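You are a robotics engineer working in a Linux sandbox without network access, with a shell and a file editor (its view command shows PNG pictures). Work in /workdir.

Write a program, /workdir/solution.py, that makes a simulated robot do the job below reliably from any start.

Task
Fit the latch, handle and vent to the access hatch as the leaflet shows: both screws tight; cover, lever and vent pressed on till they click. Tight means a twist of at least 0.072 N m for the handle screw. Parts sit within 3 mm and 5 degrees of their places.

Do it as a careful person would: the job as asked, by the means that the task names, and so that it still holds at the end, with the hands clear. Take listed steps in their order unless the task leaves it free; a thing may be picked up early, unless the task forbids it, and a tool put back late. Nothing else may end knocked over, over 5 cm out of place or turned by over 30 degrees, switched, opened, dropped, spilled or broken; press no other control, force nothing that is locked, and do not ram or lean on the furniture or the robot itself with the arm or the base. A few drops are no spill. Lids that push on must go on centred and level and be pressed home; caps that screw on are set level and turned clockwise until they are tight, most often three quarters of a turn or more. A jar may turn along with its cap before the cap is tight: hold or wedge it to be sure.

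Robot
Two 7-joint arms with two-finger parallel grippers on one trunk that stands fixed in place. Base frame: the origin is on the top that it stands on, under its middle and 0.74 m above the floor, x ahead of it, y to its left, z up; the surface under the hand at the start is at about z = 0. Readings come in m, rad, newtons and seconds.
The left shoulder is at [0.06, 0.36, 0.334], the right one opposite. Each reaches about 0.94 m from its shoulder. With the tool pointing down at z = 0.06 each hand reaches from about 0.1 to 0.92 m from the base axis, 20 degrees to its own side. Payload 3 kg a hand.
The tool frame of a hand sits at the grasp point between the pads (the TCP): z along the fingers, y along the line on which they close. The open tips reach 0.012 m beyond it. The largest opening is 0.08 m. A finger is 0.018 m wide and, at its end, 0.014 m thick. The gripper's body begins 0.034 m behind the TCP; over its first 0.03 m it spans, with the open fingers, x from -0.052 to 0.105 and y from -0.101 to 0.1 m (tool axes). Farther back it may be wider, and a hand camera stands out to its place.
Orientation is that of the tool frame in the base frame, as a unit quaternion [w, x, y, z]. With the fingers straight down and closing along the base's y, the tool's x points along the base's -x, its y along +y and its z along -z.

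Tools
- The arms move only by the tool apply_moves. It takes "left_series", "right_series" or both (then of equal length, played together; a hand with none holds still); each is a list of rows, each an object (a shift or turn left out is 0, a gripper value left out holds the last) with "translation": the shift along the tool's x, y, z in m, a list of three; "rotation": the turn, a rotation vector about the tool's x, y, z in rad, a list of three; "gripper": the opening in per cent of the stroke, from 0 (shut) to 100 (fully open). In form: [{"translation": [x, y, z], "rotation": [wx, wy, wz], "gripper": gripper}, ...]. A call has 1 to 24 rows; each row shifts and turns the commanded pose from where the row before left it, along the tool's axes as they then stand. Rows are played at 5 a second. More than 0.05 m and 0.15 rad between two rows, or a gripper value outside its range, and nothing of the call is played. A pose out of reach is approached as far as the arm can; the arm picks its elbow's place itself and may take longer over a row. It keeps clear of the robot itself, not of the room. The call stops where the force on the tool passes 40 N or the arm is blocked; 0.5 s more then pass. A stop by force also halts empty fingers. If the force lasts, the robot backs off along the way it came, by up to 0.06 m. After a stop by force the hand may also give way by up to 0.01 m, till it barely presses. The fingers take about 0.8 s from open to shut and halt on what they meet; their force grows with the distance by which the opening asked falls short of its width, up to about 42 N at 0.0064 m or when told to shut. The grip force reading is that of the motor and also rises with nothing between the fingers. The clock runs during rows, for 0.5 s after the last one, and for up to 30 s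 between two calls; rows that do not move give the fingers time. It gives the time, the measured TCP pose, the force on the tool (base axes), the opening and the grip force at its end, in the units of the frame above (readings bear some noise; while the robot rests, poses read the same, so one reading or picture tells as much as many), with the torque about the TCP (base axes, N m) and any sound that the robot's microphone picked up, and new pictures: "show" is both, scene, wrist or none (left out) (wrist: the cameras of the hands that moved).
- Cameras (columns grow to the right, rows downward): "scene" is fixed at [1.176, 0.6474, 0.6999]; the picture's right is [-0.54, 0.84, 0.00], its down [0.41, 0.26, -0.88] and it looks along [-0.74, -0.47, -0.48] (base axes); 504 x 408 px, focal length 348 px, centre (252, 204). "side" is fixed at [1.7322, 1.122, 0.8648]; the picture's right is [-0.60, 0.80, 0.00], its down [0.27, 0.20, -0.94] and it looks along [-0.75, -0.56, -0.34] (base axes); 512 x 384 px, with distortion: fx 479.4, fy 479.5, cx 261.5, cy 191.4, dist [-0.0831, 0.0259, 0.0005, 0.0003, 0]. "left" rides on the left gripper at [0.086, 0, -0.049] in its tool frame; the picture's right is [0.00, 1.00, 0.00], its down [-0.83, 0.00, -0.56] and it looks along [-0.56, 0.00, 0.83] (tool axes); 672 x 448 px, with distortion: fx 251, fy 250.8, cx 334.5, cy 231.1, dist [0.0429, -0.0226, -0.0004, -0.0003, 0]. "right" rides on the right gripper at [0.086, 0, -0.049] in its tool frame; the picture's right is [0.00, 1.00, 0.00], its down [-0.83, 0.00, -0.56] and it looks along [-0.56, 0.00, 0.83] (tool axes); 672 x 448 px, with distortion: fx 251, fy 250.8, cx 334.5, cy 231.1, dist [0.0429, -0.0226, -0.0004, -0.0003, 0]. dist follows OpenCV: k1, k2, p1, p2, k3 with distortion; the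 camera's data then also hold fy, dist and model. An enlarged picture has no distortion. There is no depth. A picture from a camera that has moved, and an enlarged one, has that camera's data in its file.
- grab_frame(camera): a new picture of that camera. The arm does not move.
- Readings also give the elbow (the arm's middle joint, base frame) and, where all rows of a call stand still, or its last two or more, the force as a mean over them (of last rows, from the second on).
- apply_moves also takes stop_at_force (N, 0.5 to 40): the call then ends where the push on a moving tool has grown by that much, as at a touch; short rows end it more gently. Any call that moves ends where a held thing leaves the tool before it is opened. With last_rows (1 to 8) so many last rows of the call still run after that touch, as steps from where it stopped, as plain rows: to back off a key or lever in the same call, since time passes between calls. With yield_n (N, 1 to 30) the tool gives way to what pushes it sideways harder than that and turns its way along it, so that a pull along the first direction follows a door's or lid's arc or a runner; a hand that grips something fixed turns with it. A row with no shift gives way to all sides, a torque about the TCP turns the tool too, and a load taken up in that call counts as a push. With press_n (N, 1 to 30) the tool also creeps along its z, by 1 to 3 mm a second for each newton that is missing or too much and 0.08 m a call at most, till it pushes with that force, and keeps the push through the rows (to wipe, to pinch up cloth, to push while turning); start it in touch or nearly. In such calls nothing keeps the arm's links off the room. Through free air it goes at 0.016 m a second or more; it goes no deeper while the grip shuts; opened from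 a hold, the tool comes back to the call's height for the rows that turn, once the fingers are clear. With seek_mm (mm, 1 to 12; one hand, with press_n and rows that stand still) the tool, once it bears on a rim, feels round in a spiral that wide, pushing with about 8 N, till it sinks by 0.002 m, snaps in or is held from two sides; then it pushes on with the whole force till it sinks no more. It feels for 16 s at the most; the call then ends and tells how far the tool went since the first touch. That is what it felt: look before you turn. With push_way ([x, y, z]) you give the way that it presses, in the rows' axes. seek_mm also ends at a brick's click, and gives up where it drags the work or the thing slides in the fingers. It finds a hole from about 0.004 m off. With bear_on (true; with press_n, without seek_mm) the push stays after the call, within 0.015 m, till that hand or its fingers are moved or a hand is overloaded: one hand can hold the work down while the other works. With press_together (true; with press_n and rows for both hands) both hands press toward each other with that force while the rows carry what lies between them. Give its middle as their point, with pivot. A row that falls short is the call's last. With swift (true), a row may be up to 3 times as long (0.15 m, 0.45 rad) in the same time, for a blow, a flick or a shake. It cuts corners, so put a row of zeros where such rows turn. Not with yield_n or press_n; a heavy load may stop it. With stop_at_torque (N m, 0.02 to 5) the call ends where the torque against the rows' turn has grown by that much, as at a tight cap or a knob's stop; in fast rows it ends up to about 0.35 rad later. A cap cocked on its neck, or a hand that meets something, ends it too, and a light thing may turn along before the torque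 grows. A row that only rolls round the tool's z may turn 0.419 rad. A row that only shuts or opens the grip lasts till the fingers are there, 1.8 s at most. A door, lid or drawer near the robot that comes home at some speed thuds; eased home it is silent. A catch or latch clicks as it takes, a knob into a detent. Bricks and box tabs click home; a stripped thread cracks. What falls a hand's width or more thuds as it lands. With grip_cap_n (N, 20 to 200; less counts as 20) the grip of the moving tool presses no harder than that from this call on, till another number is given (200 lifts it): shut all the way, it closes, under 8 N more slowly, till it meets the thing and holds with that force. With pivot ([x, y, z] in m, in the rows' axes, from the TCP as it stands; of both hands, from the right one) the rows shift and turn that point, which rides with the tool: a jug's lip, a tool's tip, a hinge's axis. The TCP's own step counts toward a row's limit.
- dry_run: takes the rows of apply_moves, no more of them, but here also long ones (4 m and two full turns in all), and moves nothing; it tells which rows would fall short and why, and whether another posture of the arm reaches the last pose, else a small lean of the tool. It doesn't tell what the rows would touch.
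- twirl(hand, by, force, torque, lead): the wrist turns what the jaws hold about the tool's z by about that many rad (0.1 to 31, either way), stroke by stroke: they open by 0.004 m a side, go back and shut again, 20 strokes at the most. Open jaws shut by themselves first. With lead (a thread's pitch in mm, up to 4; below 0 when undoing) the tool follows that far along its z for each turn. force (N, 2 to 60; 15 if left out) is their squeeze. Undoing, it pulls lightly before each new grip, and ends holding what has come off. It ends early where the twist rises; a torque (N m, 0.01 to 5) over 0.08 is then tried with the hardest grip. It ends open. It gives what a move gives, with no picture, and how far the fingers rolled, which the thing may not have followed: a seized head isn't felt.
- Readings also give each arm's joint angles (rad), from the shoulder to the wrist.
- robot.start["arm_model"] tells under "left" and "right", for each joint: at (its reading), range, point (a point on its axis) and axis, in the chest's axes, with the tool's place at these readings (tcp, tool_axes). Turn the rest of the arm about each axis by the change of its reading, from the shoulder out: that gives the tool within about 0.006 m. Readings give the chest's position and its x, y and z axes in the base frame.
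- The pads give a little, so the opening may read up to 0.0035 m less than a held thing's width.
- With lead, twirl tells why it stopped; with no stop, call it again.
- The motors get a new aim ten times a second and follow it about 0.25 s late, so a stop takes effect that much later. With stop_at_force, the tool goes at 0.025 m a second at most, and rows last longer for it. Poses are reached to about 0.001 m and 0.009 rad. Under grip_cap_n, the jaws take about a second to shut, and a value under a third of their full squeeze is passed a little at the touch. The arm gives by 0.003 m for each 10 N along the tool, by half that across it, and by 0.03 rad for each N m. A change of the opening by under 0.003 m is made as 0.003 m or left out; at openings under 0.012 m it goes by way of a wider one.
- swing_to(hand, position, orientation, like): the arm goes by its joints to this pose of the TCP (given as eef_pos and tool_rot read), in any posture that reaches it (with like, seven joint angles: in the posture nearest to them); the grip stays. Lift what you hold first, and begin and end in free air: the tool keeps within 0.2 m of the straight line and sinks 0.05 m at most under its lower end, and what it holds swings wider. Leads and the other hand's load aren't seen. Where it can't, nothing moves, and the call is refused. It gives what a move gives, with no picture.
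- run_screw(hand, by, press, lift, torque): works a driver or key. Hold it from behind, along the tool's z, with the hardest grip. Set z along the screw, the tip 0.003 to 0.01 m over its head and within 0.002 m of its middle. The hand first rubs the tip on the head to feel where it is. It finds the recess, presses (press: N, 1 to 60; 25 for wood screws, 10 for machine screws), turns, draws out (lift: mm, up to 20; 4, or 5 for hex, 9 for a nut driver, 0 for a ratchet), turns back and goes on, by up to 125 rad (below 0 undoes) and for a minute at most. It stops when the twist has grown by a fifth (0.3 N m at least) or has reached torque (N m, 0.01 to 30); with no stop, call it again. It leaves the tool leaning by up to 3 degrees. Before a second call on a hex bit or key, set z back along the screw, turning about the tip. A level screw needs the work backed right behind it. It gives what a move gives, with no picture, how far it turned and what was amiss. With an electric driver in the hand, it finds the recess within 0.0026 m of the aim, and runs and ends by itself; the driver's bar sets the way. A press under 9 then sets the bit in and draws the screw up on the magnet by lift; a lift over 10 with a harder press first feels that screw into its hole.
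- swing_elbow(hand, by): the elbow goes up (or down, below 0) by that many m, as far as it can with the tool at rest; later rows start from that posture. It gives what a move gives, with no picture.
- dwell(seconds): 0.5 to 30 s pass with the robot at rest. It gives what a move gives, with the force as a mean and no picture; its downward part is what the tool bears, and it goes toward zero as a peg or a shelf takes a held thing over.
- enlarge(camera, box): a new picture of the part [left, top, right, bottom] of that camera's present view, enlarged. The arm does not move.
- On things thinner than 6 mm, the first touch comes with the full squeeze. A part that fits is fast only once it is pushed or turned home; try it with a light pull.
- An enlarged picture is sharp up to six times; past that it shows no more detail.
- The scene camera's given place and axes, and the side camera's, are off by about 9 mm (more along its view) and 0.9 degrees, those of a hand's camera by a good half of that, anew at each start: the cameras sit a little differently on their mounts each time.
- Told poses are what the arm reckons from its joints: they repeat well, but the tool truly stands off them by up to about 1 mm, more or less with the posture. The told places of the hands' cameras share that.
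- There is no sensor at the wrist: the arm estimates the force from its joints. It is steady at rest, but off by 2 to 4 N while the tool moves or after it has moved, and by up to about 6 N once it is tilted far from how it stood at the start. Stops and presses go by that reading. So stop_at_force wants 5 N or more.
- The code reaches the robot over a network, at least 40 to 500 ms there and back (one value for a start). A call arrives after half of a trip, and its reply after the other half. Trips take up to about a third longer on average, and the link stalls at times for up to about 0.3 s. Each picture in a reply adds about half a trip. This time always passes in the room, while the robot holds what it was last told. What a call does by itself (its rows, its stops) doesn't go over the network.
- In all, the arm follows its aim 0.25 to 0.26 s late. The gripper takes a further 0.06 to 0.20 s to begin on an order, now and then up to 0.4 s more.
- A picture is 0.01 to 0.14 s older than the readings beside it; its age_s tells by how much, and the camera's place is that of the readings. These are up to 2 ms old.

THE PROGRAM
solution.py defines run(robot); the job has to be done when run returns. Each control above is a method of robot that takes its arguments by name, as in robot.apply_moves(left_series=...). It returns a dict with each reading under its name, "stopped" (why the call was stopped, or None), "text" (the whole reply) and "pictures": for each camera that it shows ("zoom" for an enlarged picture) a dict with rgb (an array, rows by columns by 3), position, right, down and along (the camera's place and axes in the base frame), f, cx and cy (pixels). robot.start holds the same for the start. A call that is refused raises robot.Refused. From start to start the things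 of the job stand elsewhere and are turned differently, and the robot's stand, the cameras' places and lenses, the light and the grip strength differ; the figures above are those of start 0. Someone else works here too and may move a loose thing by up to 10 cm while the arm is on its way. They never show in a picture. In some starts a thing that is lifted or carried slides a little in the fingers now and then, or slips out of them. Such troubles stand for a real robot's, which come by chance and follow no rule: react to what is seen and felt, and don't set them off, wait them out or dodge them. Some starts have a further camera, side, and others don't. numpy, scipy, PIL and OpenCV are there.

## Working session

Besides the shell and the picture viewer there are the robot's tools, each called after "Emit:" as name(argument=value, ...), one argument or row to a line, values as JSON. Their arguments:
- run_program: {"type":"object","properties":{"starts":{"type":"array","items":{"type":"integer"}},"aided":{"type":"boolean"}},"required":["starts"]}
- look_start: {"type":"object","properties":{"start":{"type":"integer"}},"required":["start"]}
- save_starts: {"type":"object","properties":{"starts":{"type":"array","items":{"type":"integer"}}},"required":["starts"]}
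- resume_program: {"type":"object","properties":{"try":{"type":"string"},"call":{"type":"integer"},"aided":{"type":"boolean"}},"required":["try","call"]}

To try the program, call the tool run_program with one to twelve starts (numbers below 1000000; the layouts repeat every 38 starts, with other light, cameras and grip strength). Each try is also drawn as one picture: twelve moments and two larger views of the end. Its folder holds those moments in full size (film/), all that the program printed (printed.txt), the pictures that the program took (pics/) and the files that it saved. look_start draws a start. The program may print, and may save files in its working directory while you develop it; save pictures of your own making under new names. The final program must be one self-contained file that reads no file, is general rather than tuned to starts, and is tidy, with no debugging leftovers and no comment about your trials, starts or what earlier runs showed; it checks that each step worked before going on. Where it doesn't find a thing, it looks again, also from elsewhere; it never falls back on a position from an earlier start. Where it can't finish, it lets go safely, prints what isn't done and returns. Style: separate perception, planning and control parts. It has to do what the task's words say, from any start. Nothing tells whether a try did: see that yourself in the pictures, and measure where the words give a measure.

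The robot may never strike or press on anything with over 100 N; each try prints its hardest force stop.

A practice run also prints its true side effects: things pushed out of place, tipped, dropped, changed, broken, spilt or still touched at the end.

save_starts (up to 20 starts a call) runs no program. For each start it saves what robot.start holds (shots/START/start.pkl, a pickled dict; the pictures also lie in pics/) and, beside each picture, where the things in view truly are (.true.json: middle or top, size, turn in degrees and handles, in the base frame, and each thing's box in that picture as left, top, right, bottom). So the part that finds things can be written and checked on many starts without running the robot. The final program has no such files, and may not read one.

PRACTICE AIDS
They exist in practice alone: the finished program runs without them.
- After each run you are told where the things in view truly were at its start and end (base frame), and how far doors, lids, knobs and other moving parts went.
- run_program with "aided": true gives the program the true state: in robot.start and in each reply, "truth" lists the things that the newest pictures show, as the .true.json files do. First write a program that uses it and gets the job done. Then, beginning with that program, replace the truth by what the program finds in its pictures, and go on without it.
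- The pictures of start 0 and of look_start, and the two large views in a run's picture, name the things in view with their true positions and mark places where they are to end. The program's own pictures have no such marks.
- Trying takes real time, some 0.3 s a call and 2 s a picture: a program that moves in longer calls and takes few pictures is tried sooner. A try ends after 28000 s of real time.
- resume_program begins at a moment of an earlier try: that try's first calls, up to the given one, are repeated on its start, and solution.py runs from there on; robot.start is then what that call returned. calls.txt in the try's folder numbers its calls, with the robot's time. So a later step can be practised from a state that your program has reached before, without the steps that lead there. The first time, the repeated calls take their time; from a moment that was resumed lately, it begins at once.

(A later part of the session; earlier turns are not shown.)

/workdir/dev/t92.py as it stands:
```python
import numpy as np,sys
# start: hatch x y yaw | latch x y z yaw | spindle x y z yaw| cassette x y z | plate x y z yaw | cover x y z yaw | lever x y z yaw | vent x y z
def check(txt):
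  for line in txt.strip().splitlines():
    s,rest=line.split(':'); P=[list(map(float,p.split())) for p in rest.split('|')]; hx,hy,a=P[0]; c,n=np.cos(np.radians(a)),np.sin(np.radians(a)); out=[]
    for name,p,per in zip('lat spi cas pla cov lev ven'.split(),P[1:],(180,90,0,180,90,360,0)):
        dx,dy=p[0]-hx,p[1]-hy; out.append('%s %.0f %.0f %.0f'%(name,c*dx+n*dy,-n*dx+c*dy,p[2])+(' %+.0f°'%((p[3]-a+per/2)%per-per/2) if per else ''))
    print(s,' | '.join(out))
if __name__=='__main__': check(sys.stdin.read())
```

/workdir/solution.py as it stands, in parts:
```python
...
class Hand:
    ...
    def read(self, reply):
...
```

```bash
cd /workdir && cp /tmp/solution_v5.py solution.py && grep -n "END\|TAKE\|LETGO\|inspect\|REPLY\|Trouble\|SLID" runs/059_start444/log.txt | cut -c1-170
```

```text
4:  #69 t711 TAKE rose plate lean 0 open 60  tcp [0.0 0.0 16.7]
9:  #78 t733 LETGO rose plate lean 0 F [-4.0 1.1 0.2] at [-60.6 37.8 57.1][0.5 0.6 6.0]
10:END of setting up
11:Trouble while trying to tighten: test.
14:  #89 t750 6 inspect plate s0.85 sh0.71 d [-0.2 -0.9 1.1][-2.5 0.1 2.0]
16:  #93 t755 8 inspect plate s0.84 sh0.73 d [0.1 -0.8 1.3][-2.3 -0.0 2.0]
17:  #93 t755 TAKE rose plate lean 2 open 60  tcp [0.0 0.0 14.9]
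28:  #107 t769 LETGO rose plate lean 0 F [0.0 1.3 0.1] at [-61.8 38.0 52.8][-0.1 -0.1 -0.1]
30:  #114 t778 19 inspect plate s0.77 sh0.76 d [0.3 -0.7 -0.0][0.4 -0.4 -0.1]
32:  #118 t783 21 inspect screw s0.80 sh0.78 d [-0.3 0.1 5.5][-0.2 0.4 0.0]
33:  #118 t783 22 inspect screw s0.63 sh0.84 d [-1.6 1.7 2.7][-17.7 -10.6 -0.9]
34:  #118 t783 23 inspect hole s0.46 sh1.00 d [-0.1 0.0 -0.1][0.0 -0.0 -0.0]
36:  #122 t788 25 inspect screw s0.80 sh0.78 d [-0.3 0.1 5.5][-0.1 0.5 -0.0]
37:  #122 t788 26 inspect screw s0.60 sh0.84 d [-1.0 1.3 0.2][-3.9 -10.1 -1.1]
38:  #122 t788 27 inspect hole s0.51 sh1.00 d [-0.1 -0.0 -0.1][0.0 0.0 -0.0]
40:  #126 t794 29 inspect screw s0.77 sh0.87 d [-0.3 0.6 5.2][0.4 -0.2 0.0]
41:  #126 t794 30 inspect screw s0.63 sh0.85 d [-0.1 1.9 -0.1][-23.0 -1.4 -0.1]
42:  #126 t794 31 inspect hole s0.47 sh1.00 d [-0.3 0.2 0.0][-0.0 -0.0 0.0]
44:  #130 t800 33 inspect screw s0.85 sh0.77 d [0.0 0.5 5.5][-0.1 -0.2 -0.0]
45:  #130 t800 34 inspect screw s0.67 sh0.80 d [-0.3 1.7 -0.4][-17.2 -14.4 -1.5]
46:  #130 t800 35 inspect hole s0.53 sh1.00 d [-0.2 -0.1 -0.0][-0.0 0.0 -0.0]
48:  #134 t805 TAKE driver lean 0 open 62  tcp [0.0 0.0 195.0]
59:  #151 t852 REPLY the twist has grown heard: click | turned: 0.0 z 257.6 F [1.2 1.4 -5.5]
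67:  #166 t892 REPLY the twist has grown heard: click | turned: 0.0 z 257.5 F [0.4 0.9 -5.0]
73:  #176 t909 REPLY row 18 (left hand): touch as was asked; the commanded pose n  z 201.2 F [0.4 1.4 -0.4]
74:  #176 t909 LETGO driver lean 0 F [0.4 1.4 -0.4] at [-312.4 -15.9 6.1][-0.0 -0.2 -1.4]
76:  #183 t920 59 inspect screw s0.73 sh0.78 d [-0.2 0.5 0.1][0.4 0.3 0.0]
77:  #183 t920 60 inspect screw s0.50 sh0.85 d [0.7 2.8 -0.1][-12.9 14.2 2.0]
78:  #183 t920 61 inspect hole s0.30 sh1.00 d [0.5 0.1 -0.0][-0.0 0.0 0.0]
80:  #187 t926 63 inspect screw s0.78 sh0.78 d [-0.4 0.5 0.2][0.2 0.1 0.0]
81:  #187 t926 64 inspect screw s0.59 sh0.78 d [-1.4 0.5 -0.9][-10.3 -1.6 -0.1]
82:  #187 t926 65 inspect hole s0.47 sh1.00 d [0.2 -0.4 -0.1][-0.0 0.0 0.0]
83:END True
```

Emit:
run_program(
  starts=[446,447,448,449,450,451,452,453,454,455],
)

```text
start 446: the program ran to its end; ended at 1198 s after 568 calls; force stops 0; side effects: none; picture: runs/060_start446/film.png
truly, at the start (base frame, m): access hatch middle [0.553, 0.118, 0.029], turned 177.0 degrees; tubular latch middle [0.562, 0.275, 0.009], turned -90.0 degrees; square spindle middle [0.261, 0.212, 0.04], turned 180.0 degrees; spring cassette middle [0.448, 0.257, 0.005], turned 103.0 degrees; inner rose plate middle [0.773, 0.132, 0.005], turned 25.0 degrees; handle screw middle [0.436, 0.302, 0.003], turned 174.0 degrees; handle screw middle [0.381, 0.088, 0.003], turned -68.0 degrees; rose cover middle [0.654, 0.281, 0.008], turned 174.0 degrees; lever handle middle [0.211, 0.295, 0.011], turned 135.0 degrees; round vent middle [0.772, 0.296, 0.011], turned 11.0 degrees; access hatch leaflet middle [0.528, -0.114, 0.203], turned 180.0 degrees; electric cross screwdriver middle [0.293, 0.091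, 0.159], turned 180.0 degrees; way bar (green end pushed in: it drives in; red: o middle [0.293, 0.096, 0.108], slid to 0.005 (shut -0.005, open 0.005); electric cross screwdriver shaft middle [0.293, 0.09, 0.055], turned to -0.0 degrees (shut 0.0, open 360.0); heating manifold leaflet middle [0.522, -0.331, 0.203], turned 0.0 degrees
truly, at the end (base frame, m): access hatch middle [0.604, 0.117, 0.029], turned 178.0 degrees; tubular latch middle [0.545, 0.189, 0.031], turned 177.0 degrees; square spindle middle [0.544, 0.162, 0.054], turned -93.0 degrees; spring cassette middle [0.544, 0.162, 0.045], turned 88.0 degrees; inner rose plate middle [0.543, 0.162, 0.056], turned -2.0 degrees; rose cover middle [0.543, 0.162, 0.062], turned 178.0 degrees; lever handle middle [0.542, 0.111, 0.091], turned 179.0 degrees; round vent middle [0.665, 0.097, 0.053], turned -6.0 degrees; access hatch leaflet middle [0.528, -0.114, 0.203], turned 180.0 degrees; trim sleeve middle [0.93, 0.07, 0.021], turned 180.0 degrees; flow knob middle [0.93, 0.16, 0.013], turned 180.0 degrees; knob insert middle [0.93, 0.24, 0.008], turned 180.0 degrees; diverter cartridge middle [1.005, 0.051, 0.034], turned 180.0 degrees; retaining nut middle [1.005, 0.125, 0.007], turned 180.0 degrees; electric cross screwdriver middle [0.295, 0.089, 0.159], turned 180.0 degrees; heating manifold leaflet middle [0.522, -0.331, 0.203], turned 0.0 degrees
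truly, parts that move: way bar (green end pushed in: it drives in; red: o slides from -5 (shut) to 5 (open) mm: 5 at the start, 5 to 5 on the way, 5 at the end; electric cross screwdriver shaft turns from 0 (shut) to 360 (open) degrees: -0 at the start, -4642.1 to -0 on the way, -4642.1 at the end
Trouble while trying to fit the latch: the latch is not where it was.
Trouble while trying to fit the second screw: the fingers missed the second screw.
Done.

start 447: the program ran to its end; ended at 796 s after 444 calls; force stops 0; side effects: none; picture: runs/060_start447/film.png
truly, at the start (base frame, m): access hatch middle [0.528, 0.11, 0.029], turned 180.0 degrees; tubular latch middle [0.472, 0.315, 0.009], turned 103.0 degrees; square spindle middle [0.261, 0.212, 0.04], turned 180.0 degrees; spring cassette middle [0.698, 0.283, 0.005], turned -22.0 degrees; inner rose plate middle [0.703, 0.212, 0.005], turned 118.0 degrees; handle screw middle [0.638, 0.339, 0.003], turned 64.0 degrees; handle screw middle [0.45, 0.228, 0.003], turned 3.0 degrees; rose cover middle [0.769, 0.299, 0.008], turned -81.0 degrees; lever handle middle [0.345, 0.321, 0.001], turned 161.0 degrees; round vent middle [0.809, 0.113, 0.011], turned 72.0 degrees; access hatch leaflet middle [0.528, -0.114, 0.203], turned 180.0 degrees; electric cross screwdriver middle [0.293, 0.091, 0.159], turned 180.0 degrees; heating manifold leaflet middle [0.522, -0.331, 0.203], turned 0.0 degrees
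truly, at the end (base frame, m): access hatch middle [0.529, 0.11, 0.029], turned -180.0 degrees; tubular latch middle [0.467, 0.18, 0.031], turned -179.0 degrees; square spindle middle [0.467, 0.154, 0.054], turned 179.0 degrees; spring cassette middle [0.467, 0.153, 0.045], turned -90.0 degrees; inner rose plate middle [0.467, 0.153, 0.056], turned 0.0 degrees; rose cover middle [0.467, 0.152, 0.062], turned -90.0 degrees; lever handle middle [0.466, 0.101, 0.091], turned 179.0 degrees; round vent middle [0.591, 0.093, 0.053], turned 88.0 degrees; access hatch leaflet middle [0.528, -0.114, 0.203], turned 180.0 degrees; electric cross screwdriver middle [0.292, 0.091, 0.159], turned -180.0 degrees; trim sleeve middle [0.93, 0.07, 0.021], turned 180.0 degrees; flow knob middle [0.93, 0.16, 0.013], turned 180.0 degrees; knob insert middle [0.93, 0.24, 0.008], turned 180.0 degrees; heating manifold leaflet middle [0.522, -0.331, 0.203], turned 0.0 degrees; diverter cartridge middle [1.005, 0.051, 0.034], turned 180.0 degrees; retaining nut middle [1.005, 0.125, 0.007], turned 180.0 degrees
truly, parts that move: way bar (green end pushed in: it drives in; red: o slides from -5 (shut) to 5 (open) mm: 5 at the start, 5 to 5 on the way, 5 at the end; electric cross screwdriver shaft turns from 0 (shut) to 360 (open) degrees: -0 at the start, -4676.6 to -0 on the way, -4676.6 at the end
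Done.

start 448: the program ran to its end; ended at 1631 s after 976 calls; force stops 0; side effects: none; picture: runs/060_start448/film.png
truly, at the start (base frame, m): access hatch middle [0.508, 0.081, 0.029], turned 176.0 degrees; tubular latch middle [0.538, 0.291, 0.009], turned 12.0 degrees; spring cassette middle [0.808, 0.17, 0.005], turned -13.0 degrees; inner rose plate middle [0.753, 0.065, 0.005], turned 39.0 degrees; handle screw middle [0.446, 0.289, 0.003], turned 176.0 degrees; rose cover middle [0.724, 0.2, 0.008], turned -66.0 degrees; lever handle middle [0.319, 0.293, 0.021], turned 149.0 degrees; round vent middle [0.755, 0.308, 0.011], turned -44.0 degrees; access hatch leaflet middle [0.528, -0.117, 0.203], turned 179.0 degrees; electric cross screwdriver middle [0.293, 0.091, 0.159], turned 180.0 degrees; way bar (green end pushed in: it drives in; red: o middle [0.293, 0.096, 0.108], slid to 0.005 (shut -0.005, open 0.005); electric cross screwdriver shaft middle [0.293, 0.09, 0.055], turned to -0.0 degrees (shut 0.0, open 360.0); heating manifold leaflet middle [0.522, -0.331, 0.203], turned 0.0 degrees
truly, at the end (base frame, m): access hatch middle [0.501, 0.096, 0.029], turned 175.0 degrees; tubular latch middle [0.446, 0.169, 0.031], turned 175.0 degrees; square spindle middle [0.443, 0.143, 0.054], turned 174.0 degrees; spring cassette middle [0.443, 0.143, 0.045], turned -2.0 degrees; inner rose plate middle [0.443, 0.143, 0.056], turned -5.0 degrees; rose cover middle [0.443, 0.143, 0.062], turned -95.0 degrees; lever handle middle [0.439, 0.092, 0.091], turned 175.0 degrees; round vent middle [0.562, 0.073, 0.053], turned -63.0 degrees; access hatch leaflet middle [0.528, -0.117, 0.203], turned 179.0 degrees; electric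 cross screwdriver middle [0.291, 0.09, 0.159], turned -180.0 degrees; trim sleeve middle [0.93, 0.07, 0.021], turned 180.0 degrees; flow knob middle [0.93, 0.16, 0.013], turned 180.0 degrees; heating manifold leaflet middle [0.522, -0.331, 0.203], turned 0.0 degrees; knob insert middle [0.93, 0.24, 0.008], turned 180.0 degrees
truly, parts that move: way bar (green end pushed in: it drives in; red: o slides from -5 (shut) to 5 (open) mm: 5 at the start, 5 to 5 on the way, 5 at the end; electric cross screwdriver shaft turns from 0 (shut) to 360 (open) degrees: -0 at the start, -4765.7 to -0 on the way, -4765.7 at the end
Trouble while trying to fit the first screw: the screw slipped out of the fingers.
Trouble while trying to fit the first screw: the first screw could not be got into the right grip.
Trouble while trying to tighten the screws: a screw is not tight.
Trouble while trying to fit the lever: the lever is 4.5 mm beside its seat, -0.4 mm out of it and 5 degrees askew.
Trouble while trying to fit the lever: the rose cover is not where it was.
Done.

start 449: the program ran to its end; ended at 1157 s after 548 calls; force stops 0; side effects: none; picture: runs/060_start449/film.png
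truly, at the start (base frame, m): access hatch middle [0.528, 0.11, 0.029], turned -180.0 degrees; tubular latch middle [0.507, 0.278, 0.009], turned 24.0 degrees; square spindle middle [0.261, 0.212, 0.04], turned 180.0 degrees; spring cassette middle [0.652, 0.258, 0.005], turned -139.0 degrees; inner rose plate middle [0.824, 0.147, 0.005], turned 87.0 degrees; handle screw middle [0.393, 0.253, 0.003], turned 165.0 degrees; handle screw middle [0.574, 0.32, 0.003], turned 26.0 degrees; rose cover middle [0.716, 0.124, 0.008], turned -51.0 degrees; lever handle middle [0.271, 0.146, 0.01], turned 11.0 degrees; round vent middle [0.726, 0.25, 0.011], turned -124.0 degrees; access hatch leaflet middle [0.528, -0.114, 0.203], turned 180.0 degrees; electric cross screwdriver middle [0.293, 0.091, 0.159], turned 180.0 degrees; way bar (green end pushed in: it drives in; red: o middle [0.293, 0.096, 0.108], slid to 0.005 (shut -0.005, open 0.005); electric cross screwdriver shaft middle [0.293, 0.09, 0.055], turned to -0.0 degrees (shut 0.0, open 360.0); heating manifold leaflet middle [0.522, -0.331, 0.203], turned 0.0 degrees
truly, at the end (base frame, m): access hatch middle [0.528, 0.11, 0.029], turned 180.0 degrees; tubular latch middle [0.466, 0.18, 0.031], turned 179.0 degrees; square spindle middle [0.467, 0.154, 0.054], turned 179.0 degrees; spring cassette middle [0.466, 0.154, 0.045], turned -153.0 degrees; inner rose plate middle [0.466, 0.152, 0.056], turned 0.0 degrees; rose cover middle [0.466, 0.153, 0.062], turned -90.0 degrees; lever handle middle [0.465, 0.102, 0.091], turned 179.0 degrees; round vent middle [0.59, 0.093, 0.053], turned -154.0 degrees; electric cross screwdriver middle [0.292, 0.088, 0.159], turned -180.0 degrees; way bar (green end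 pushed in: it drives in; red: o middle [0.292, 0.094, 0.109], slid to 0.005 (shut -0.005, open 0.005); electric cross screwdriver shaft middle [0.292, 0.09, 0.055], turned to -4569.7 degrees (shut 0.0, open 360.0); access hatch leaflet middle [0.528, -0.114, 0.203], turned 180.0 degrees
truly, parts that move: way bar (green end pushed in: it drives in; red: o slides from -5 (shut) to 5 (open) mm: 5 at the start, 5 to 5 on the way, 5 at the end; electric cross screwdriver shaft turns from 0 (shut) to 360 (open) degrees: -0 at the start, -4569.7 to -0 on the way, -4569.7 at the end
Trouble while trying to fit the lever: the hand can't get at the lever.
Done.

start 450: the program ran to its end; ended at 873 s after 491 calls; force stops 0; side effects: none; picture: runs/060_start450/film.png
truly, at the start (base frame, m): access hatch middle [0.528, 0.11, 0.029], turned -180.0 degrees; tubular latch middle [0.51, 0.281, 0.009], turned -161.0 degrees; square spindle middle [0.261, 0.212, 0.04], turned 180.0 degrees; spring cassette middle [0.796, 0.213, 0.005], turned 176.0 degrees; inner rose plate middle [0.738, 0.09, 0.005], turned -111.0 degrees; handle screw middle [0.39, 0.341, 0.003], turned 81.0 degrees; rose cover middle [0.625, 0.272, 0.008], turned -162.0 degrees; lever handle middle [0.375, 0.271, 0.016], turned -18.0 degrees; round vent middle [0.722, 0.26, 0.011], turned 16.0 degrees; access hatch leaflet middle [0.527, -0.115, 0.203], turned 179.0 degrees; electric cross screwdriver middle [0.293, 0.091, 0.159], turned 180.0 degrees; way bar (green end pushed in: it drives in; red: o middle [0.293, 0.096, 0.108], slid to 0.005 (shut -0.005, open 0.005); electric cross screwdriver shaft middle [0.293, 0.09, 0.055], turned to -0.0 degrees (shut 0.0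, open 360.0); heating manifold leaflet middle [0.522, -0.331, 0.203], turned 0.0 degrees
truly, at the end (base frame, m): access hatch middle [0.528, 0.111, 0.029], turned -180.0 degrees; tubular latch middle [0.467, 0.181, 0.031], turned 180.0 degrees; square spindle middle [0.467, 0.154, 0.054], turned 177.0 degrees; spring cassette middle [0.466, 0.154, 0.045], turned 149.0 degrees; inner rose plate middle [0.466, 0.154, 0.056], turned 0.0 degrees; rose cover middle [0.466, 0.153, 0.062], turned -180.0 degrees; lever handle middle [0.465, 0.102, 0.091], turned 179.0 degrees; round vent middle [0.59, 0.094, 0.053], turned -13.0 degrees; access hatch leaflet middle [0.527, -0.115, 0.203], turned 179.0 degrees; electric cross screwdriver middle [0.29, 0.091, 0.159], turned -180.0 degrees; trim sleeve middle [0.93, 0.07, 0.021], turned -180.0 degrees; flow knob middle [0.93, 0.16, 0.013], turned 180.0 degrees; knob insert middle [0.93, 0.24, 0.008], turned -180.0 degrees; heating manifold leaflet middle [0.522, -0.331, 0.203], turned 0.0 degrees; diverter cartridge middle [1.005, 0.051, 0.034], turned -180.0 degrees; retaining nut middle [1.005, 0.125, 0.007], turned -180.0 degrees
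truly, parts that move: way bar (green end pushed in: it drives in; red: o slides from -5 (shut) to 5 (open) mm: 5 at the start, 5 to 5 on the way, 5 at the end; electric cross screwdriver shaft turns from 0 (shut) to 360 (open) degrees: -0 at the start, -4570.7 to -0 on the way, -4570.7 at the end
Done.

start 451: the program ran to its end; ended at 1100 s after 626 calls; force stops 0; side effects: none; picture: runs/060_start451/film.png
truly, at the start (base frame, m): access hatch middle [0.545, 0.113, 0.029], turned 179.0 degrees; tubular latch middle [0.536, 0.274, 0.009], turned -92.0 degrees; square spindle middle [0.261, 0.212, 0.04], turned 180.0 degrees; spring cassette middle [0.546, 0.336, 0.005], turned -23.0 degrees; inner rose plate middle [0.765, 0.09, 0.005], turned 28.0 degrees; handle screw middle [0.622, 0.247, 0.003], turned -81.0 degrees; handle screw middle [0.433, 0.273, 0.003], turned -161.0 degrees; rose cover middle [0.798, 0.243, 0.008], turned -85.0 degrees; lever handle middle [0.219, 0.186, 0.01], turned 132.0 degrees; round vent middle [0.699, 0.278, 0.011], turned 62.0 degrees; access hatch leaflet middle [0.528, -0.114, 0.203], turned 180.0 degrees; heating manifold leaflet middle [0.522, -0.331, 0.203], turned 0.0 degrees; electric cross screwdriver middle [0.293, 0.091, 0.159], turned 180.0 degrees; way bar (green end pushed in: it drives in; red: o middle [0.293, 0.096, 0.108], slid to 0.005 (shut -0.005, open 0.005); electric cross screwdriver shaft middle [0.293, 0.09, 0.055], turned to -0.0 degrees (shut 0.0, open 360.0)
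truly, at the end (base frame, m): access hatch middle [0.544, 0.112, 0.029], turned 179.0 degrees; tubular latch middle [0.483, 0.183, 0.031], turned 179.0 degrees; square spindle middle [0.482, 0.156, 0.054], turned 179.0 degrees; spring cassette middle [0.482, 0.156, 0.045], turned -60.0 degrees; inner rose plate middle [0.482, 0.155, 0.056], turned -1.0 degrees; rose cover middle [0.482, 0.155, 0.062], turned -91.0 degrees; lever handle middle [0.482, 0.104, 0.091], turned 180.0 degrees; round vent middle [0.606, 0.093, 0.053], turned 47.0 degrees; electric cross screwdriver middle [0.29, 0.089, 0.159], turned 180.0 degrees; way bar (green end pushed in: it drives in; red: o middle [0.291, 0.094, 0.109], slid to 0.005 (shut -0.005, open 0.005); electric cross screwdriver shaft middle [0.293, 0.089, 0.055], turned to -4662.0 degrees (shut 0.0, open 360.0); access hatch leaflet middle [0.528, -0.114, 0.203], turned 180.0 degrees
truly, parts that move: way bar (green end pushed in: it drives in; red: o slides from -5 (shut) to 5 (open) mm: 5 at the start, 5 to 5 on the way, 5 at the end; electric cross screwdriver shaft turns from 0 (shut) to 360 (open) degrees: -0 at the start, -4662 to -0 on the way, -4662 at the end
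Trouble while trying to fit the lever: the fingers met something on their way to the lever.
Trouble while trying to fit the lever: the fingers met something on their way to the lever.
Trouble while trying to fit the lever: there is no free way for the arm.
Done.

start 452: the program ran to its end; ended at 1006 s after 516 calls; force stops 0; side effects: none; picture: runs/060_start452/film.png
truly, at the start (base frame, m): access hatch middle [0.544, 0.105, 0.029], turned 180.0 degrees; tubular latch middle [0.566, 0.263, 0.009], turned 106.0 degrees; spring cassette middle [0.772, 0.138, 0.005], turned 17.0 degrees; inner rose plate middle [0.763, 0.068, 0.005], turned -81.0 degrees; handle screw middle [0.492, 0.272, 0.003], turned 2.0 degrees; handle screw middle [0.45, 0.286, 0.003], turned -158.0 degrees; rose cover middle [0.67, 0.298, 0.008], turned 175.0 degrees; lever handle middle [0.2, 0.27, 0.01], turned -161.0 degrees; round vent middle [0.764, 0.303, 0.011], turned -34.0 degrees; access hatch leaflet middle [0.528, -0.114, 0.203], turned 180.0 degrees; electric cross screwdriver middle [0.293, 0.091, 0.159], turned 180.0 degrees; heating manifold leaflet middle [0.522, -0.331, 0.203], turned 0.0 degrees
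truly, at the end (base frame, m): access hatch middle [0.544, 0.106, 0.029], turned 179.0 degrees; tubular latch middle [0.484, 0.175, 0.031], turned 179.0 degrees; square spindle middle [0.484, 0.15, 0.054], turned 179.0 degrees; spring cassette middle [0.483, 0.15, 0.045], turned -2.0 degrees; inner rose plate middle [0.483, 0.149, 0.056], turned -1.0 degrees; rose cover middle [0.483, 0.149, 0.062], turned 179.0 degrees; lever handle middle [0.482, 0.098, 0.091], turned 179.0 degrees; round vent middle [0.606, 0.087, 0.053], turned -64.0 degrees; access hatch leaflet middle [0.528, -0.114, 0.203], turned 180.0 degrees; electric cross screwdriver middle [0.294, 0.092, 0.159], turned -180.0 degrees; trim sleeve middle [0.93, 0.07, 0.021], turned 180.0 degrees; flow knob middle [0.93, 0.16, 0.013], turned 180.0 degrees; knob insert middle [0.93, 0.24, 0.008], turned 180.0 degrees; diverter cartridge middle [1.005, 0.051, 0.034], turned 180.0 degrees; retaining nut middle [1.005, 0.125, 0.007], turned 180.0 degrees; heating manifold leaflet middle [0.522, -0.331, 0.203], turned 0.0 degrees
truly, parts that move: way bar (green end pushed in: it drives in; red: o slides from -5 (shut) to 5 (open) mm: 5 at the start, 5 to 5 on the way, 5 at the end; electric cross screwdriver shaft turns from 0 (shut) to 360 (open) degrees: -0 at the start, -4611.9 to -0 on the way, -4611.9 at the end
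Done.

start 453: the program ran to its end; ended at 1456 s after 711 calls; force stops 0; side effects: none; picture: runs/060_start453/film.png
truly, at the start (base frame, m): access hatch middle [0.517, 0.102, 0.029], turned -178.0 degrees; tubular latch middle [0.722, 0.203, 0.009], turned -24.0 degrees; square spindle middle [0.261, 0.212, 0.04], turned 180.0 degrees; spring cassette middle [0.795, 0.299, 0.005], turned -94.0 degrees; inner rose plate middle [0.836, 0.204, 0.005], turned 55.0 degrees; handle screw middle [0.598, 0.256, 0.003], turned 102.0 degrees; handle screw middle [0.393, 0.235, 0.003], turned 120.0 degrees; rose cover middle [0.669, 0.316, 0.008], turned 2.0 degrees; lever handle middle [0.296, 0.303, 0.01], turned 4.0 degrees; round vent middle [0.707, 0.043, 0.011], turned -60.0 degrees; access hatch leaflet middle [0.528, -0.114, 0.203], turned 180.0 degrees; electric cross screwdriver middle [0.293, 0.091, 0.159], turned 180.0 degrees; heating manifold leaflet middle [0.522, -0.331, 0.203], turned 0.0 degrees; trim sleeve middle [0.93, 0.07, 0.021], turned -180.0 degrees
truly, at the end (base frame, m): access hatch middle [0.517, 0.102, 0.029], turned -178.0 degrees; tubular latch middle [0.453, 0.168, 0.031], turned -178.0 degrees; square spindle middle [0.454, 0.143, 0.054], turned -178.0 degrees; spring cassette middle [0.454, 0.143, 0.045], turned -140.0 degrees; inner rose plate middle [0.453, 0.142, 0.056], turned 2.0 degrees; rose cover middle [0.453, 0.142, 0.062], turned 2.0 degrees; lever handle middle [0.456, 0.091, 0.091], turned -177.0 degrees; round vent middle [0.579, 0.086, 0.053], turned -72.0 degrees; access hatch leaflet middle [0.528, -0.114, 0.203], turned 180.0 degrees; electric cross screwdriver middle [0.29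, 0.089, 0.159], turned -180.0 degrees; trim sleeve middle [0.93, 0.07, 0.021], turned -180.0 degrees; flow knob middle [0.93, 0.16, 0.013], turned 180.0 degrees; knob insert middle [0.93, 0.24, 0.008], turned -180.0 degrees; heating manifold leaflet middle [0.522, -0.331, 0.203], turned 0.0 degrees; diverter cartridge middle [1.005, 0.051, 0.034], turned -180.0 degrees; retaining nut middle [1.005, 0.125, 0.007], turned -180.0 degrees
truly, parts that move: way bar (green end pushed in: it drives in; red: o slides from -5 (shut) to 5 (open) mm: 5 at the start, 5 to 5 on the way, 5 at the end; electric cross screwdriver shaft turns from 0 (shut) to 360 (open) degrees: -0 at the start, -4571.2 to -0 on the way, -4571.2 at the end
Trouble while trying to fit the lever: the fingers met something on their way to the lever.
Trouble while trying to fit the lever: the rose cover is not where it was.
Trouble while trying to fit the lever: the lever does not go into its seat.
Trouble while trying to fit the lever: the rose cover is not where it was.
Done.

start 454: the program ran to its end; ended at 789 s after 438 calls; force stops 0; side effects: none; picture: runs/060_start454/film.png
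truly, at the start (base frame, m): access hatch middle [0.592, 0.116, 0.029], turned 178.0 degrees; tubular latch middle [0.602, 0.332, 0.009], turned -90.0 degrees; square spindle middle [0.311, 0.212, 0.04], turned 180.0 degrees; spring cassette middle [0.753, 0.202, 0.005], turned -177.0 degrees; inner rose plate middle [0.796, 0.125, 0.005], turned -82.0 degrees; handle screw middle [0.404, 0.146, 0.003], turned 161.0 degrees; handle screw middle [0.686, 0.278, 0.003], turned 105.0 degrees; rose cover middle [0.759, 0.297, 0.008], turned -128.0 degrees; lever handle middle [0.384, 0.293, 0.034], turned -90.0 degrees; round vent middle [0.858, 0.279, 0.011], turned -28.0 degrees; access hatch leaflet middle [0.578, -0.114, 0.203], turned 180.0 degrees; electric cross screwdriver middle [0.343, 0.091, 0.159], turned 180.0 degrees; heating manifold leaflet middle [0.572, -0.331, 0.203], turned 0.0 degrees
truly, at the end (base frame, m): access hatch middle [0.618, 0.113, 0.029], turned 178.0 degrees; tubular latch middle [0.558, 0.183, 0.031], turned 178.0 degrees; square spindle middle [0.557, 0.157, 0.054], turned 179.0 degrees; spring cassette middle [0.557, 0.157, 0.045], turned 168.0 degrees; inner rose plate middle [0.557, 0.157, 0.056], turned -2.0 degrees; rose cover middle [0.557, 0.157, 0.062], turned 178.0 degrees; lever handle middle [0.556, 0.106, 0.091], turned 179.0 degrees; round vent middle [0.679, 0.093, 0.053], turned -73.0 degrees; access hatch leaflet middle [0.578, -0.114, 0.203], turned 180.0 degrees; trim sleeve middle [0.98, 0.07, 0.021], turned -180.0 degrees; flow knob middle [0.98, 0.16, 0.013], turned 180.0 degrees; electric cross screwdriver middle [0.342, 0.089, 0.159], turned -180.0 degrees; knob insert middle [0.98, 0.24, 0.008], turned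 -180.0 degrees; diverter cartridge middle [1.055, 0.051, 0.034], turned -180.0 degrees; retaining nut middle [1.055, 0.125, 0.007], turned -180.0 degrees; heating manifold leaflet middle [0.572, -0.331, 0.203], turned 0.0 degrees
truly, parts that move: electric cross screwdriver shaft turns from 0 (shut) to 360 (open) degrees: -0 at the start, -4601.5 to -0 on the way, -4601.5 at the end; way bar (green end pushed in: it drives in; red: o slides from -5 (shut) to 5 (open) mm: 5 at the start, 5 to 5 on the way, 5 at the end
Done.

start 455: the program ran to its end; ended at 1516 s after 799 calls; force stops 0; side effects: none; picture: runs/060_start455/film.png
truly, at the start (base frame, m): access hatch middle [0.528, 0.16, 0.029], turned -180.0 degrees; tubular latch middle [0.562, 0.325, 0.009], turned -90.0 degrees; square spindle middle [0.261, 0.262, 0.04], turned 180.0 degrees; spring cassette middle [0.715, 0.057, 0.005], turned 56.0 degrees; inner rose plate middle [0.752, 0.203, 0.005], turned 47.0 degrees; handle screw middle [0.631, 0.353, 0.003], turned 40.0 degrees; handle screw middle [0.447, 0.312, 0.003], turned 153.0 degrees; rose cover middle [0.693, 0.335, 0.008], turned -169.0 degrees; lever handle middle [0.349, 0.289, 0.016], turned -83.0 degrees; round vent middle [0.784, 0.318, 0.011], turned -30.0 degrees; access hatch leaflet middle [0.528, -0.064, 0.203], turned 180.0 degrees; electric cross screwdriver middle [0.293, 0.141, 0.159], turned 180.0 degrees; heating manifold leaflet middle [0.522, -0.281, 0.203], turned 0.0 degrees; way bar (green end pushed in: it drives in; red: o middle [0.293, 0.146, 0.108], slid to 0.005 (shut -0.005, open 0.005); electric cross screwdriver shaft middle [0.293, 0.14, 0.055], turned to -0.0 degrees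 (shut 0.0, open 360.0)
truly, at the end (base frame, m): access hatch middle [0.498, 0.161, 0.029], turned 180.0 degrees; tubular latch middle [0.437, 0.23, 0.031], turned 180.0 degrees; square spindle middle [0.437, 0.204, 0.054], turned 180.0 degrees; spring cassette middle [0.437, 0.204, 0.045], turned -18.0 degrees; inner rose plate middle [0.436, 0.203, 0.056], turned 0.0 degrees; rose cover middle [0.436, 0.203, 0.062], turned 180.0 degrees; lever handle middle [0.436, 0.152, 0.091], turned 180.0 degrees; round vent middle [0.56, 0.143, 0.053], turned -53.0 degrees; access hatch leaflet middle [0.528, -0.064, 0.203], turned 180.0 degrees; electric cross screwdriver middle [0.291, 0.142, 0.159], turned 180.0 degrees; trim sleeve middle [0.93, 0.12, 0.021], turned -180.0 degrees; flow knob middle [0.93, 0.21, 0.013], turned 180.0 degrees; knob insert middle [0.93, 0.29, 0.008], turned -180.0 degrees; heating manifold leaflet middle [0.522, -0.281, 0.203], turned 0.0 degrees
truly, parts that move: way bar (green end pushed in: it drives in; red: o slides from -5 (shut) to 5 (open) mm: 5 at the start, 5 to 5 on the way, 5 at the end; electric cross screwdriver shaft turns from 0 (shut) to 360 (open) degrees: -0 at the start, -4567.1 to -0 on the way, -4567.1 at the end
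Trouble while trying to fit the first screw: the first screw could not be got into the right grip.
Trouble while trying to fit the second screw: the fingers missed the second screw.
Done.
```

```bash
cd /workdir && cmp solution.py /tmp/solution_v5.py && cat src/*.py | cmp - solution.py && echo same && cat > /tmp/in60.txt <<'EOF'
446:604 117 178|545 189 31 177|544 162 54 -93|544 162 45|543 162 56 -2|543 162 62 178|542 111 91 179|665 97 53
447:529 110 -180|467 180 31 -179|467 154 54 179|467 153 45|467 153 56 0|467 152 62 -90|466 101 91 179|591 93 53
448:501 96 175|446 169 31 175|443 143 54 174|443 143 45|443 143 56 -5|443 143 62 -95|439 92 91 175|562 73 53
449:528 110 180|466 180 31 179|467 154 54 179|466 154 45|466 152 56 0|466 153 62 -90|465 102 91 179|590 93 53
450:528 111 -180|467 181 31 180|467 154 54 177|466 154 45|466 154 56 0|466 153 62 -180|465 102 91 179|590 94 53
451:544 112 179|483 183 31 179|482 156 54 179|482 156 45|482 155 56 -1|482 155 62 -91|482 104 91 180|606 93 53
452:544 106 179|484 175 31 179|484 150 54 179|483 150 45|483 149 56 -1|483 149 62 179|482 98 91 179|606 87 53
453:517 102 -178|453 168 31 -178|454 143 54 -178|454 143 45|453 142 56 2|453 142 62 2|456 91 91 -177|579 86 53
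454:618 113 178|558 183 31 178|557 157 54 179|557 157 45|557 157 56 -2|557 157 62 178|556 106 91 179|679 93 53
455:498 161 180|437 230 31 180|437 204 54 180|437 204 45|436 203 56 0|436 203 62 180|436 152 91 180|560 143 53
EOF
python3 dev/t92.py < /tmp/in60.txt; for d in runs/060_start*; do echo -n "$d run_screw x$(grep -c run_screw $d/calls.txt); "; done; echo
echo "--- file checks"; wc -l solution.py; awk 'length>120' solution.py | wc -l; grep -n "^import\|^from" solution.py; grep -n "print(" solution.py; grep -n -i "open(\|np\.load\|pickle\|imwrite\|imread\|truth\|debug\|todo\|sleep\|trial\|earlier run\|start [0-9]" solution.py; sed -n 1,16p solution.py
python3 - <<'EOF'
import ast,re,collections
s=open('/workdir/solution.py').read(); t=ast.parse(s); words=collections.Counter(re.findall(r'[A-Za-z_]\w*',s))
names=[n.name for n in ast.walk(t) if isinstance(n,(ast.FunctionDef,ast.ClassDef))]+[x.id for n in ast.walk(t) if isinstance(n,ast.Assign) for x in n.targets if isinstance(x,ast.Name)]
print('unused:',sorted({n for n in names if words[n]<2 and not n.startswith('__')}))
EOF
python3 - <<'EOF'
import cv2,glob,numpy as np
ims=[]
for d in sorted(glob.glob('/workdir/runs/060_start*')):
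    i=cv2.imread(d+'/film.png'); j=cv2.resize(i[600:,:640],(512,320),interpolation=cv2.INTER_AREA); cv2.putText(j,d[-3:],(2,20),0,0.6,(0,255,255),2); ims.append(j)
ims+= [0*ims[0]]*2
cv2.imwrite('/workdir/pics/m.png',np.vstack([np.hstack(ims[k:k+3]) for k in range(0,12,3)]))
EOF
```

```text
same
446 lat 61 -70 31 -1° | spi 62 -43 54 -1° | cas 62 -43 45 | pla 63 -43 56 +0° | cov 63 -43 62 +0° | lev 62 8 91 +1° | ven -62 18 53
447 lat 62 -70 31 +1° | spi 62 -44 54 -1° | cas 62 -43 45 | pla 62 -43 56 +0° | cov 62 -42 62 +0° | lev 63 9 91 -1° | ven -62 17 53
448 lat 61 -68 31 +0° | spi 62 -42 54 -1° | cas 62 -42 45 | pla 62 -42 56 +0° | cov 62 -42 62 +0° | lev 61 9 91 +0° | ven -63 18 53
449 lat 62 -70 31 -1° | spi 61 -44 54 -1° | cas 62 -44 45 | pla 62 -42 56 +0° | cov 62 -43 62 +0° | lev 63 8 91 -1° | ven -62 17 53
450 lat 61 -70 31 +0° | spi 61 -43 54 -3° | cas 62 -43 45 | pla 62 -43 56 +0° | cov 62 -42 62 +0° | lev 63 9 91 -1° | ven -62 17 53
451 lat 62 -70 31 +0° | spi 63 -43 54 +0° | cas 63 -43 45 | pla 63 -42 56 +0° | cov 63 -42 62 +0° | lev 62 9 91 +1° | ven -62 18 53
452 lat 61 -68 31 +0° | spi 61 -43 54 +0° | cas 62 -43 45 | pla 62 -42 56 +0° | cov 62 -42 62 +0° | lev 62 9 91 +0° | ven -62 18 53
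453 lat 62 -68 31 +0° | spi 62 -43 54 +0° | cas 62 -43 45 | pla 63 -42 56 +0° | cov 63 -42 62 +0° | lev 61 9 91 +1° | ven -61 18 53
454 lat 62 -68 31 +0° | spi 62 -42 54 +1° | cas 62 -42 45 | pla 62 -42 56 +0° | cov 62 -42 62 +0° | lev 62 9 91 +1° | ven -62 18 53
455 lat 61 -69 31 +0° | spi 61 -43 54 +0° | cas 61 -43 45 | pla 62 -42 56 +0° | cov 62 -42 62 +0° | lev 62 9 91 +0° | ven -62 18 53
runs/060_start446 run_screw x2; runs/060_start447 run_screw x2; runs/060_start448 run_screw x3; runs/060_start449 run_screw x2; runs/060_start450 run_screw x2; runs/060_start451 run_screw x2; runs/060_start452 run_screw x2; runs/060_start453 run_screw x2; runs/060_start454 run_screw x2; runs/060_start455 run_screw x2; 
--- file checks
3183 solution.py
0
6:import collections
7:import contextlib
8:import functools
9:import itertools
10:import math
11:import operator
13:import cv2
14:import numpy as np
15:from scipy.sparse import csgraph
16:from scipy.spatial.transform import Rotation
3161:                print(f"Trouble while trying to {name}: {trouble}.")
3179:        print("Not done: " + ", ".join(name for name, _ in steps) + "." if steps else "Done.")
"""Fits the latch, handle and vent to the access hatch, in the order of the leaflet.

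The file has five parts: geometry, models, perception, planning and control, followed by the job.
Lengths are in metres, angles in radians, and poses are 4 x 4 matrices.
"""
import collections
import contextlib
import functools
import itertools
import math
import operator

import cv2
import numpy as np
from scipy.sparse import csgraph
from scipy.spatial.transform import Rotation
unused: []
```

View /workdir/pics/m.png

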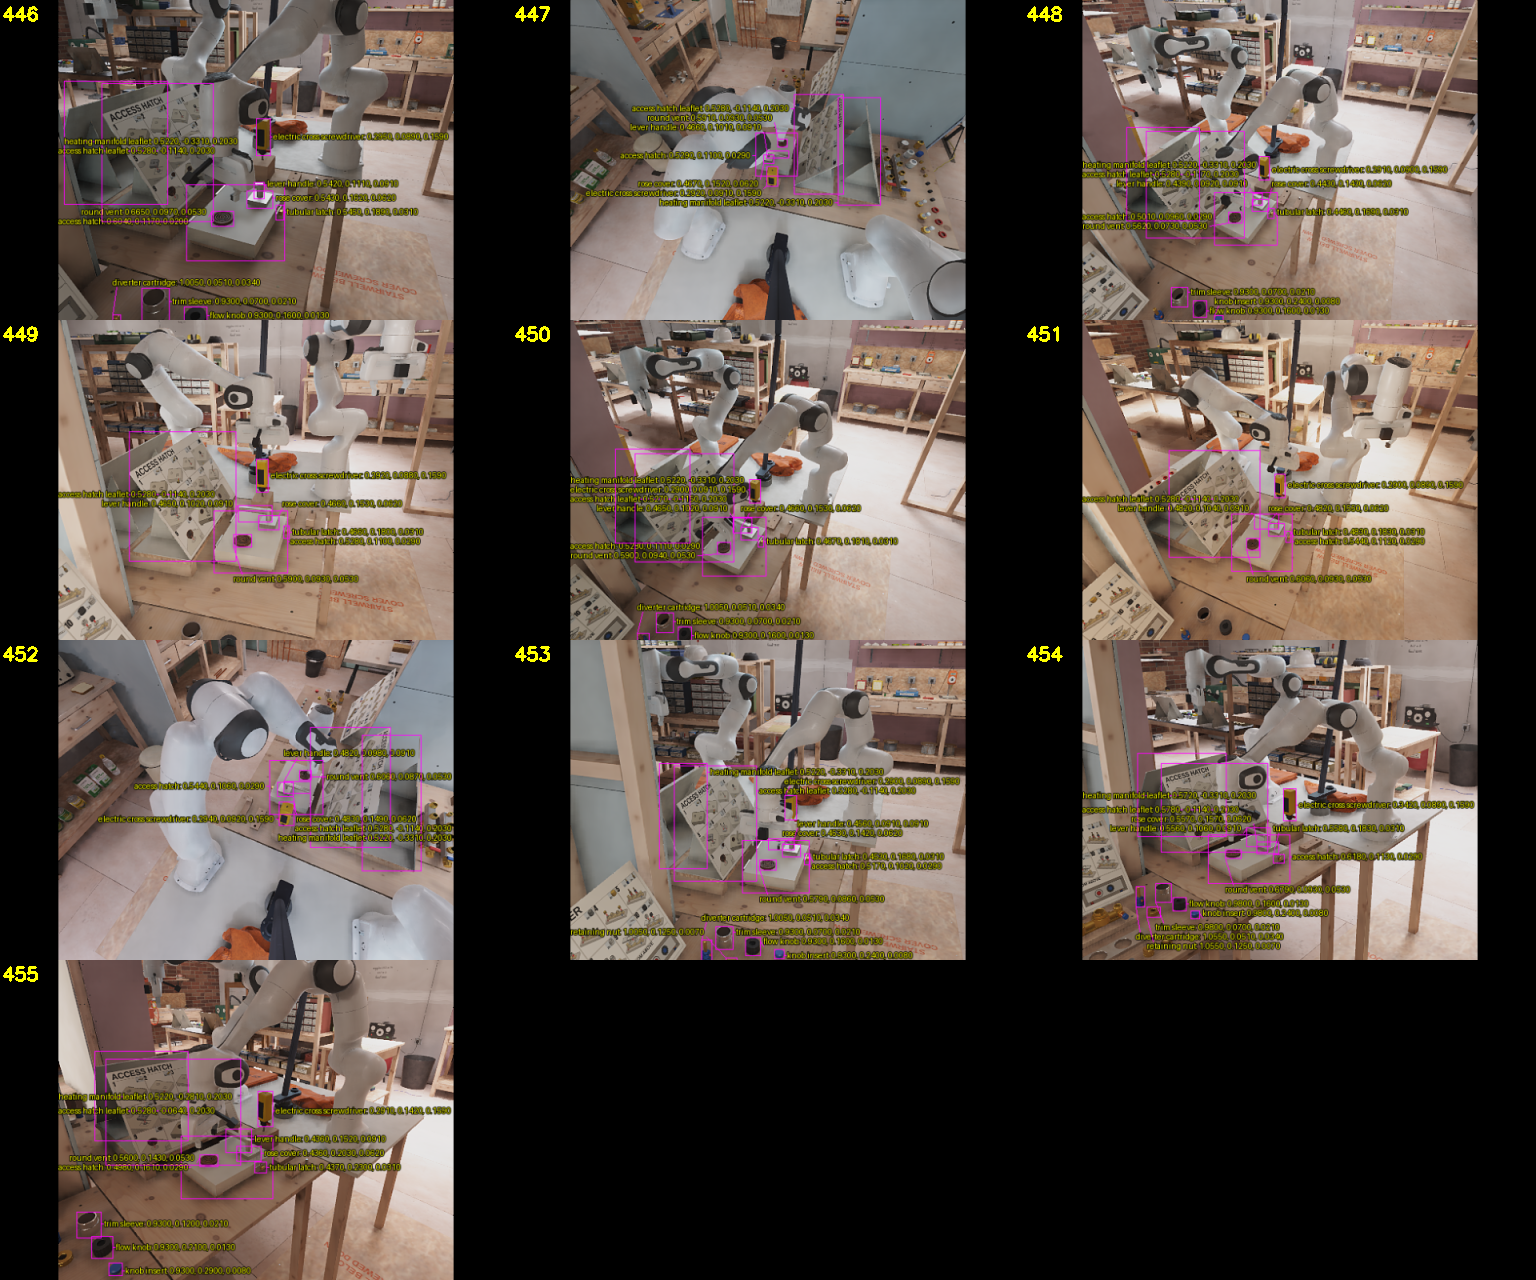

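Emit:
run_program(
  starts=[462,464],
)

```text
start 462: the program ran to its end; ended at 894 s after 498 calls; force stops 0; side effects: none; picture: runs/061_start462/film.png
truly, at the start (base frame, m): access hatch middle [0.535, -0.45, 0.029], turned 131.0 degrees; tubular latch middle [0.662, -0.315, 0.009], turned 94.0 degrees; square spindle middle [0.405, -0.176, 0.04], turned 135.0 degrees; spring cassette middle [0.725, -0.591, 0.005], turned -143.0 degrees; inner rose plate middle [0.795, -0.566, 0.005], turned 126.0 degrees; handle screw middle [0.531, -0.25, 0.003], turned 73.0 degrees; handle screw middle [0.604, -0.24, 0.003], turned 134.0 degrees; rose cover middle [0.779, -0.43, 0.008], turned 129.0 degrees; lever handle middle [0.449, -0.08, 0.017], turned 178.0 degrees; round vent middle [0.852, -0.5, 0.011], turned -93.0 degrees; access hatch leaflet middle [0.364, -0.595, 0.203], turned 135.0 degrees; electric cross screwdriver middle [0.342, -0.284, 0.159], turned 135.0 degrees; way bar (green end pushed in: it drives in; red: o middle [0.346, -0.281, 0.108], slid to 0.005 (shut -0.005, open 0.005); electric cross screwdriver shaft middle [0.342, -0.285, 0.055], turned to -0.0 degrees (shut 0.0, open 360.0); heating manifold leaflet middle [0.206, -0.745, 0.203], turned -45.0 degrees
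truly, at the end (base frame, m): access hatch middle [0.534, -0.449, 0.029], turned 131.0 degrees; tubular latch middle [0.546, -0.358, 0.031], turned 131.0 degrees; square spindle middle [0.526, -0.375, 0.054], turned 41.0 degrees; spring cassette middle [0.526, -0.375, 0.045], turned -109.0 degrees; inner rose plate middle [0.524, -0.375, 0.056], turned 131.0 degrees; rose cover middle [0.525, -0.375, 0.062], turned 131.0 degrees; lever handle middle [0.487, -0.408, 0.091], turned 131.0 degrees; round vent middle [0.562, -0.508, 0.053], turned -7.0 degrees; access hatch leaflet middle [0.364, -0.595, 0.203], turned 135.0 degrees; electric cross screwdriver middle [0.342, -0.283, 0.159], turned 136.0 degrees; trim sleeve middle [0.778, -0.749, 0.021], turned 135.0 degrees; flow knob middle [0.842, -0.686, 0.013], turned 135.0 degrees; knob insert middle [0.898, -0.629, 0.008], turned 135.0 degrees; diverter cartridge middle [0.818, -0.816, 0.034], turned 135.0 degrees; retaining nut middle [0.87, -0.764, 0.007], turned 135.0 degrees; heating manifold leaflet middle [0.206, -0.745, 0.203], turned -45.0 degrees
truly, parts that move: way bar (green end pushed in: it drives in; red: o slides from -5 (shut) to 5 (open) mm: 5 at the start, 5 to 5 on the way, 5 at the end; electric cross screwdriver shaft turns from 0 (shut) to 360 (open) degrees: -0 at the start, -4597.2 to -0 on the way, -4597.2 at the end
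Trouble while trying to fit the rose plate: the fingers missed the rose plate.
Done.

start 464: the program ran to its end; ended at 1107 s after 620 calls; force stops 0; side effects: none; picture: runs/061_start464/film.png
truly, at the start (base frame, m): access hatch middle [0.523, -0.445, 0.029], turned 137.0 degrees; tubular latch middle [0.683, -0.353, 0.009], turned 28.0 degrees; square spindle middle [0.405, -0.176, 0.04], turned 135.0 degrees; spring cassette middle [0.64, -0.633, 0.005], turned -139.0 degrees; inner rose plate middle [0.721, -0.505, 0.005], turned -154.0 degrees; handle screw middle [0.371, -0.222, 0.003], turned -88.0 degrees; handle screw middle [0.647, -0.279, 0.003], turned 74.0 degrees; rose cover middle [0.769, -0.43, 0.008], turned 120.0 degrees; lever handle middle [0.45, -0.082, 0.01], turned -31.0 degrees; round vent middle [0.834, -0.518, 0.011], turned -73.0 degrees; access hatch leaflet middle [0.364, -0.595, 0.203], turned 135.0 degrees; heating manifold leaflet middle [0.206, -0.745, 0.203], turned -45.0 degrees; electric cross screwdriver middle [0.342, -0.284, 0.159], turned 135.0 degrees; way bar (green end pushed in: it drives in; red: o middle [0.346, -0.281, 0.108], slid to 0.005 (shut -0.005, open 0.005); electric cross screwdriver shaft middle [0.342, -0.285, 0.055], turned to -0.0 degrees (shut 0.0, open 360.0)
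truly, at the end (base frame, m): access hatch middle [0.521, -0.446, 0.029], turned 138.0 degrees; tubular latch middle [0.522, -0.354, 0.031], turned -42.0 degrees; square spindle middle [0.504, -0.374, 0.054], turned 46.0 degrees; spring cassette middle [0.504, -0.374, 0.045], turned -99.0 degrees; inner rose plate middle [0.503, -0.373, 0.056], turned -42.0 degrees; rose cover middle [0.503, -0.373, 0.062], turned 138.0 degrees; lever handle middle [0.469, -0.411, 0.091], turned 138.0 degrees; round vent middle [0.555, -0.501, 0.053], turned -145.0 degrees; access hatch leaflet middle [0.364, -0.595, 0.203], turned 135.0 degrees; electric cross screwdriver middle [0.344, -0.284, 0.159], turned 135.0 degrees; way bar (green end pushed in: it drives in; red: o middle [0.346, -0.281, 0.108], slid to 0.005 (shut -0.005, open 0.005); electric cross screwdriver shaft middle [0.342, -0.285, 0.055], turned to -4656.7 degrees (shut 0.0, open 360.0); trim sleeve middle [0.778, -0.749, 0.021], turned 135.0 degrees; flow knob middle [0.842, -0.686, 0.013], turned 135.0 degrees; knob insert middle [0.898, -0.629, 0.008], turned 135.0 degrees; diverter cartridge middle [0.818, -0.816, 0.034], turned 135.0 degrees
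truly, parts that move: way bar (green end pushed in: it drives in; red: o slides from -5 (shut) to 5 (open) mm: 5 at the start, 5 to 5 on the way, 5 at the end; electric cross screwdriver shaft turns from 0 (shut) to 360 (open) degrees: -0 at the start, -4656.7 to -0 on the way, -4656.7 at the end
Trouble while trying to fit the latch: the latch is not where it was.
Trouble while trying to fit the latch: the fingers met something on their way to the latch.
Done.
```

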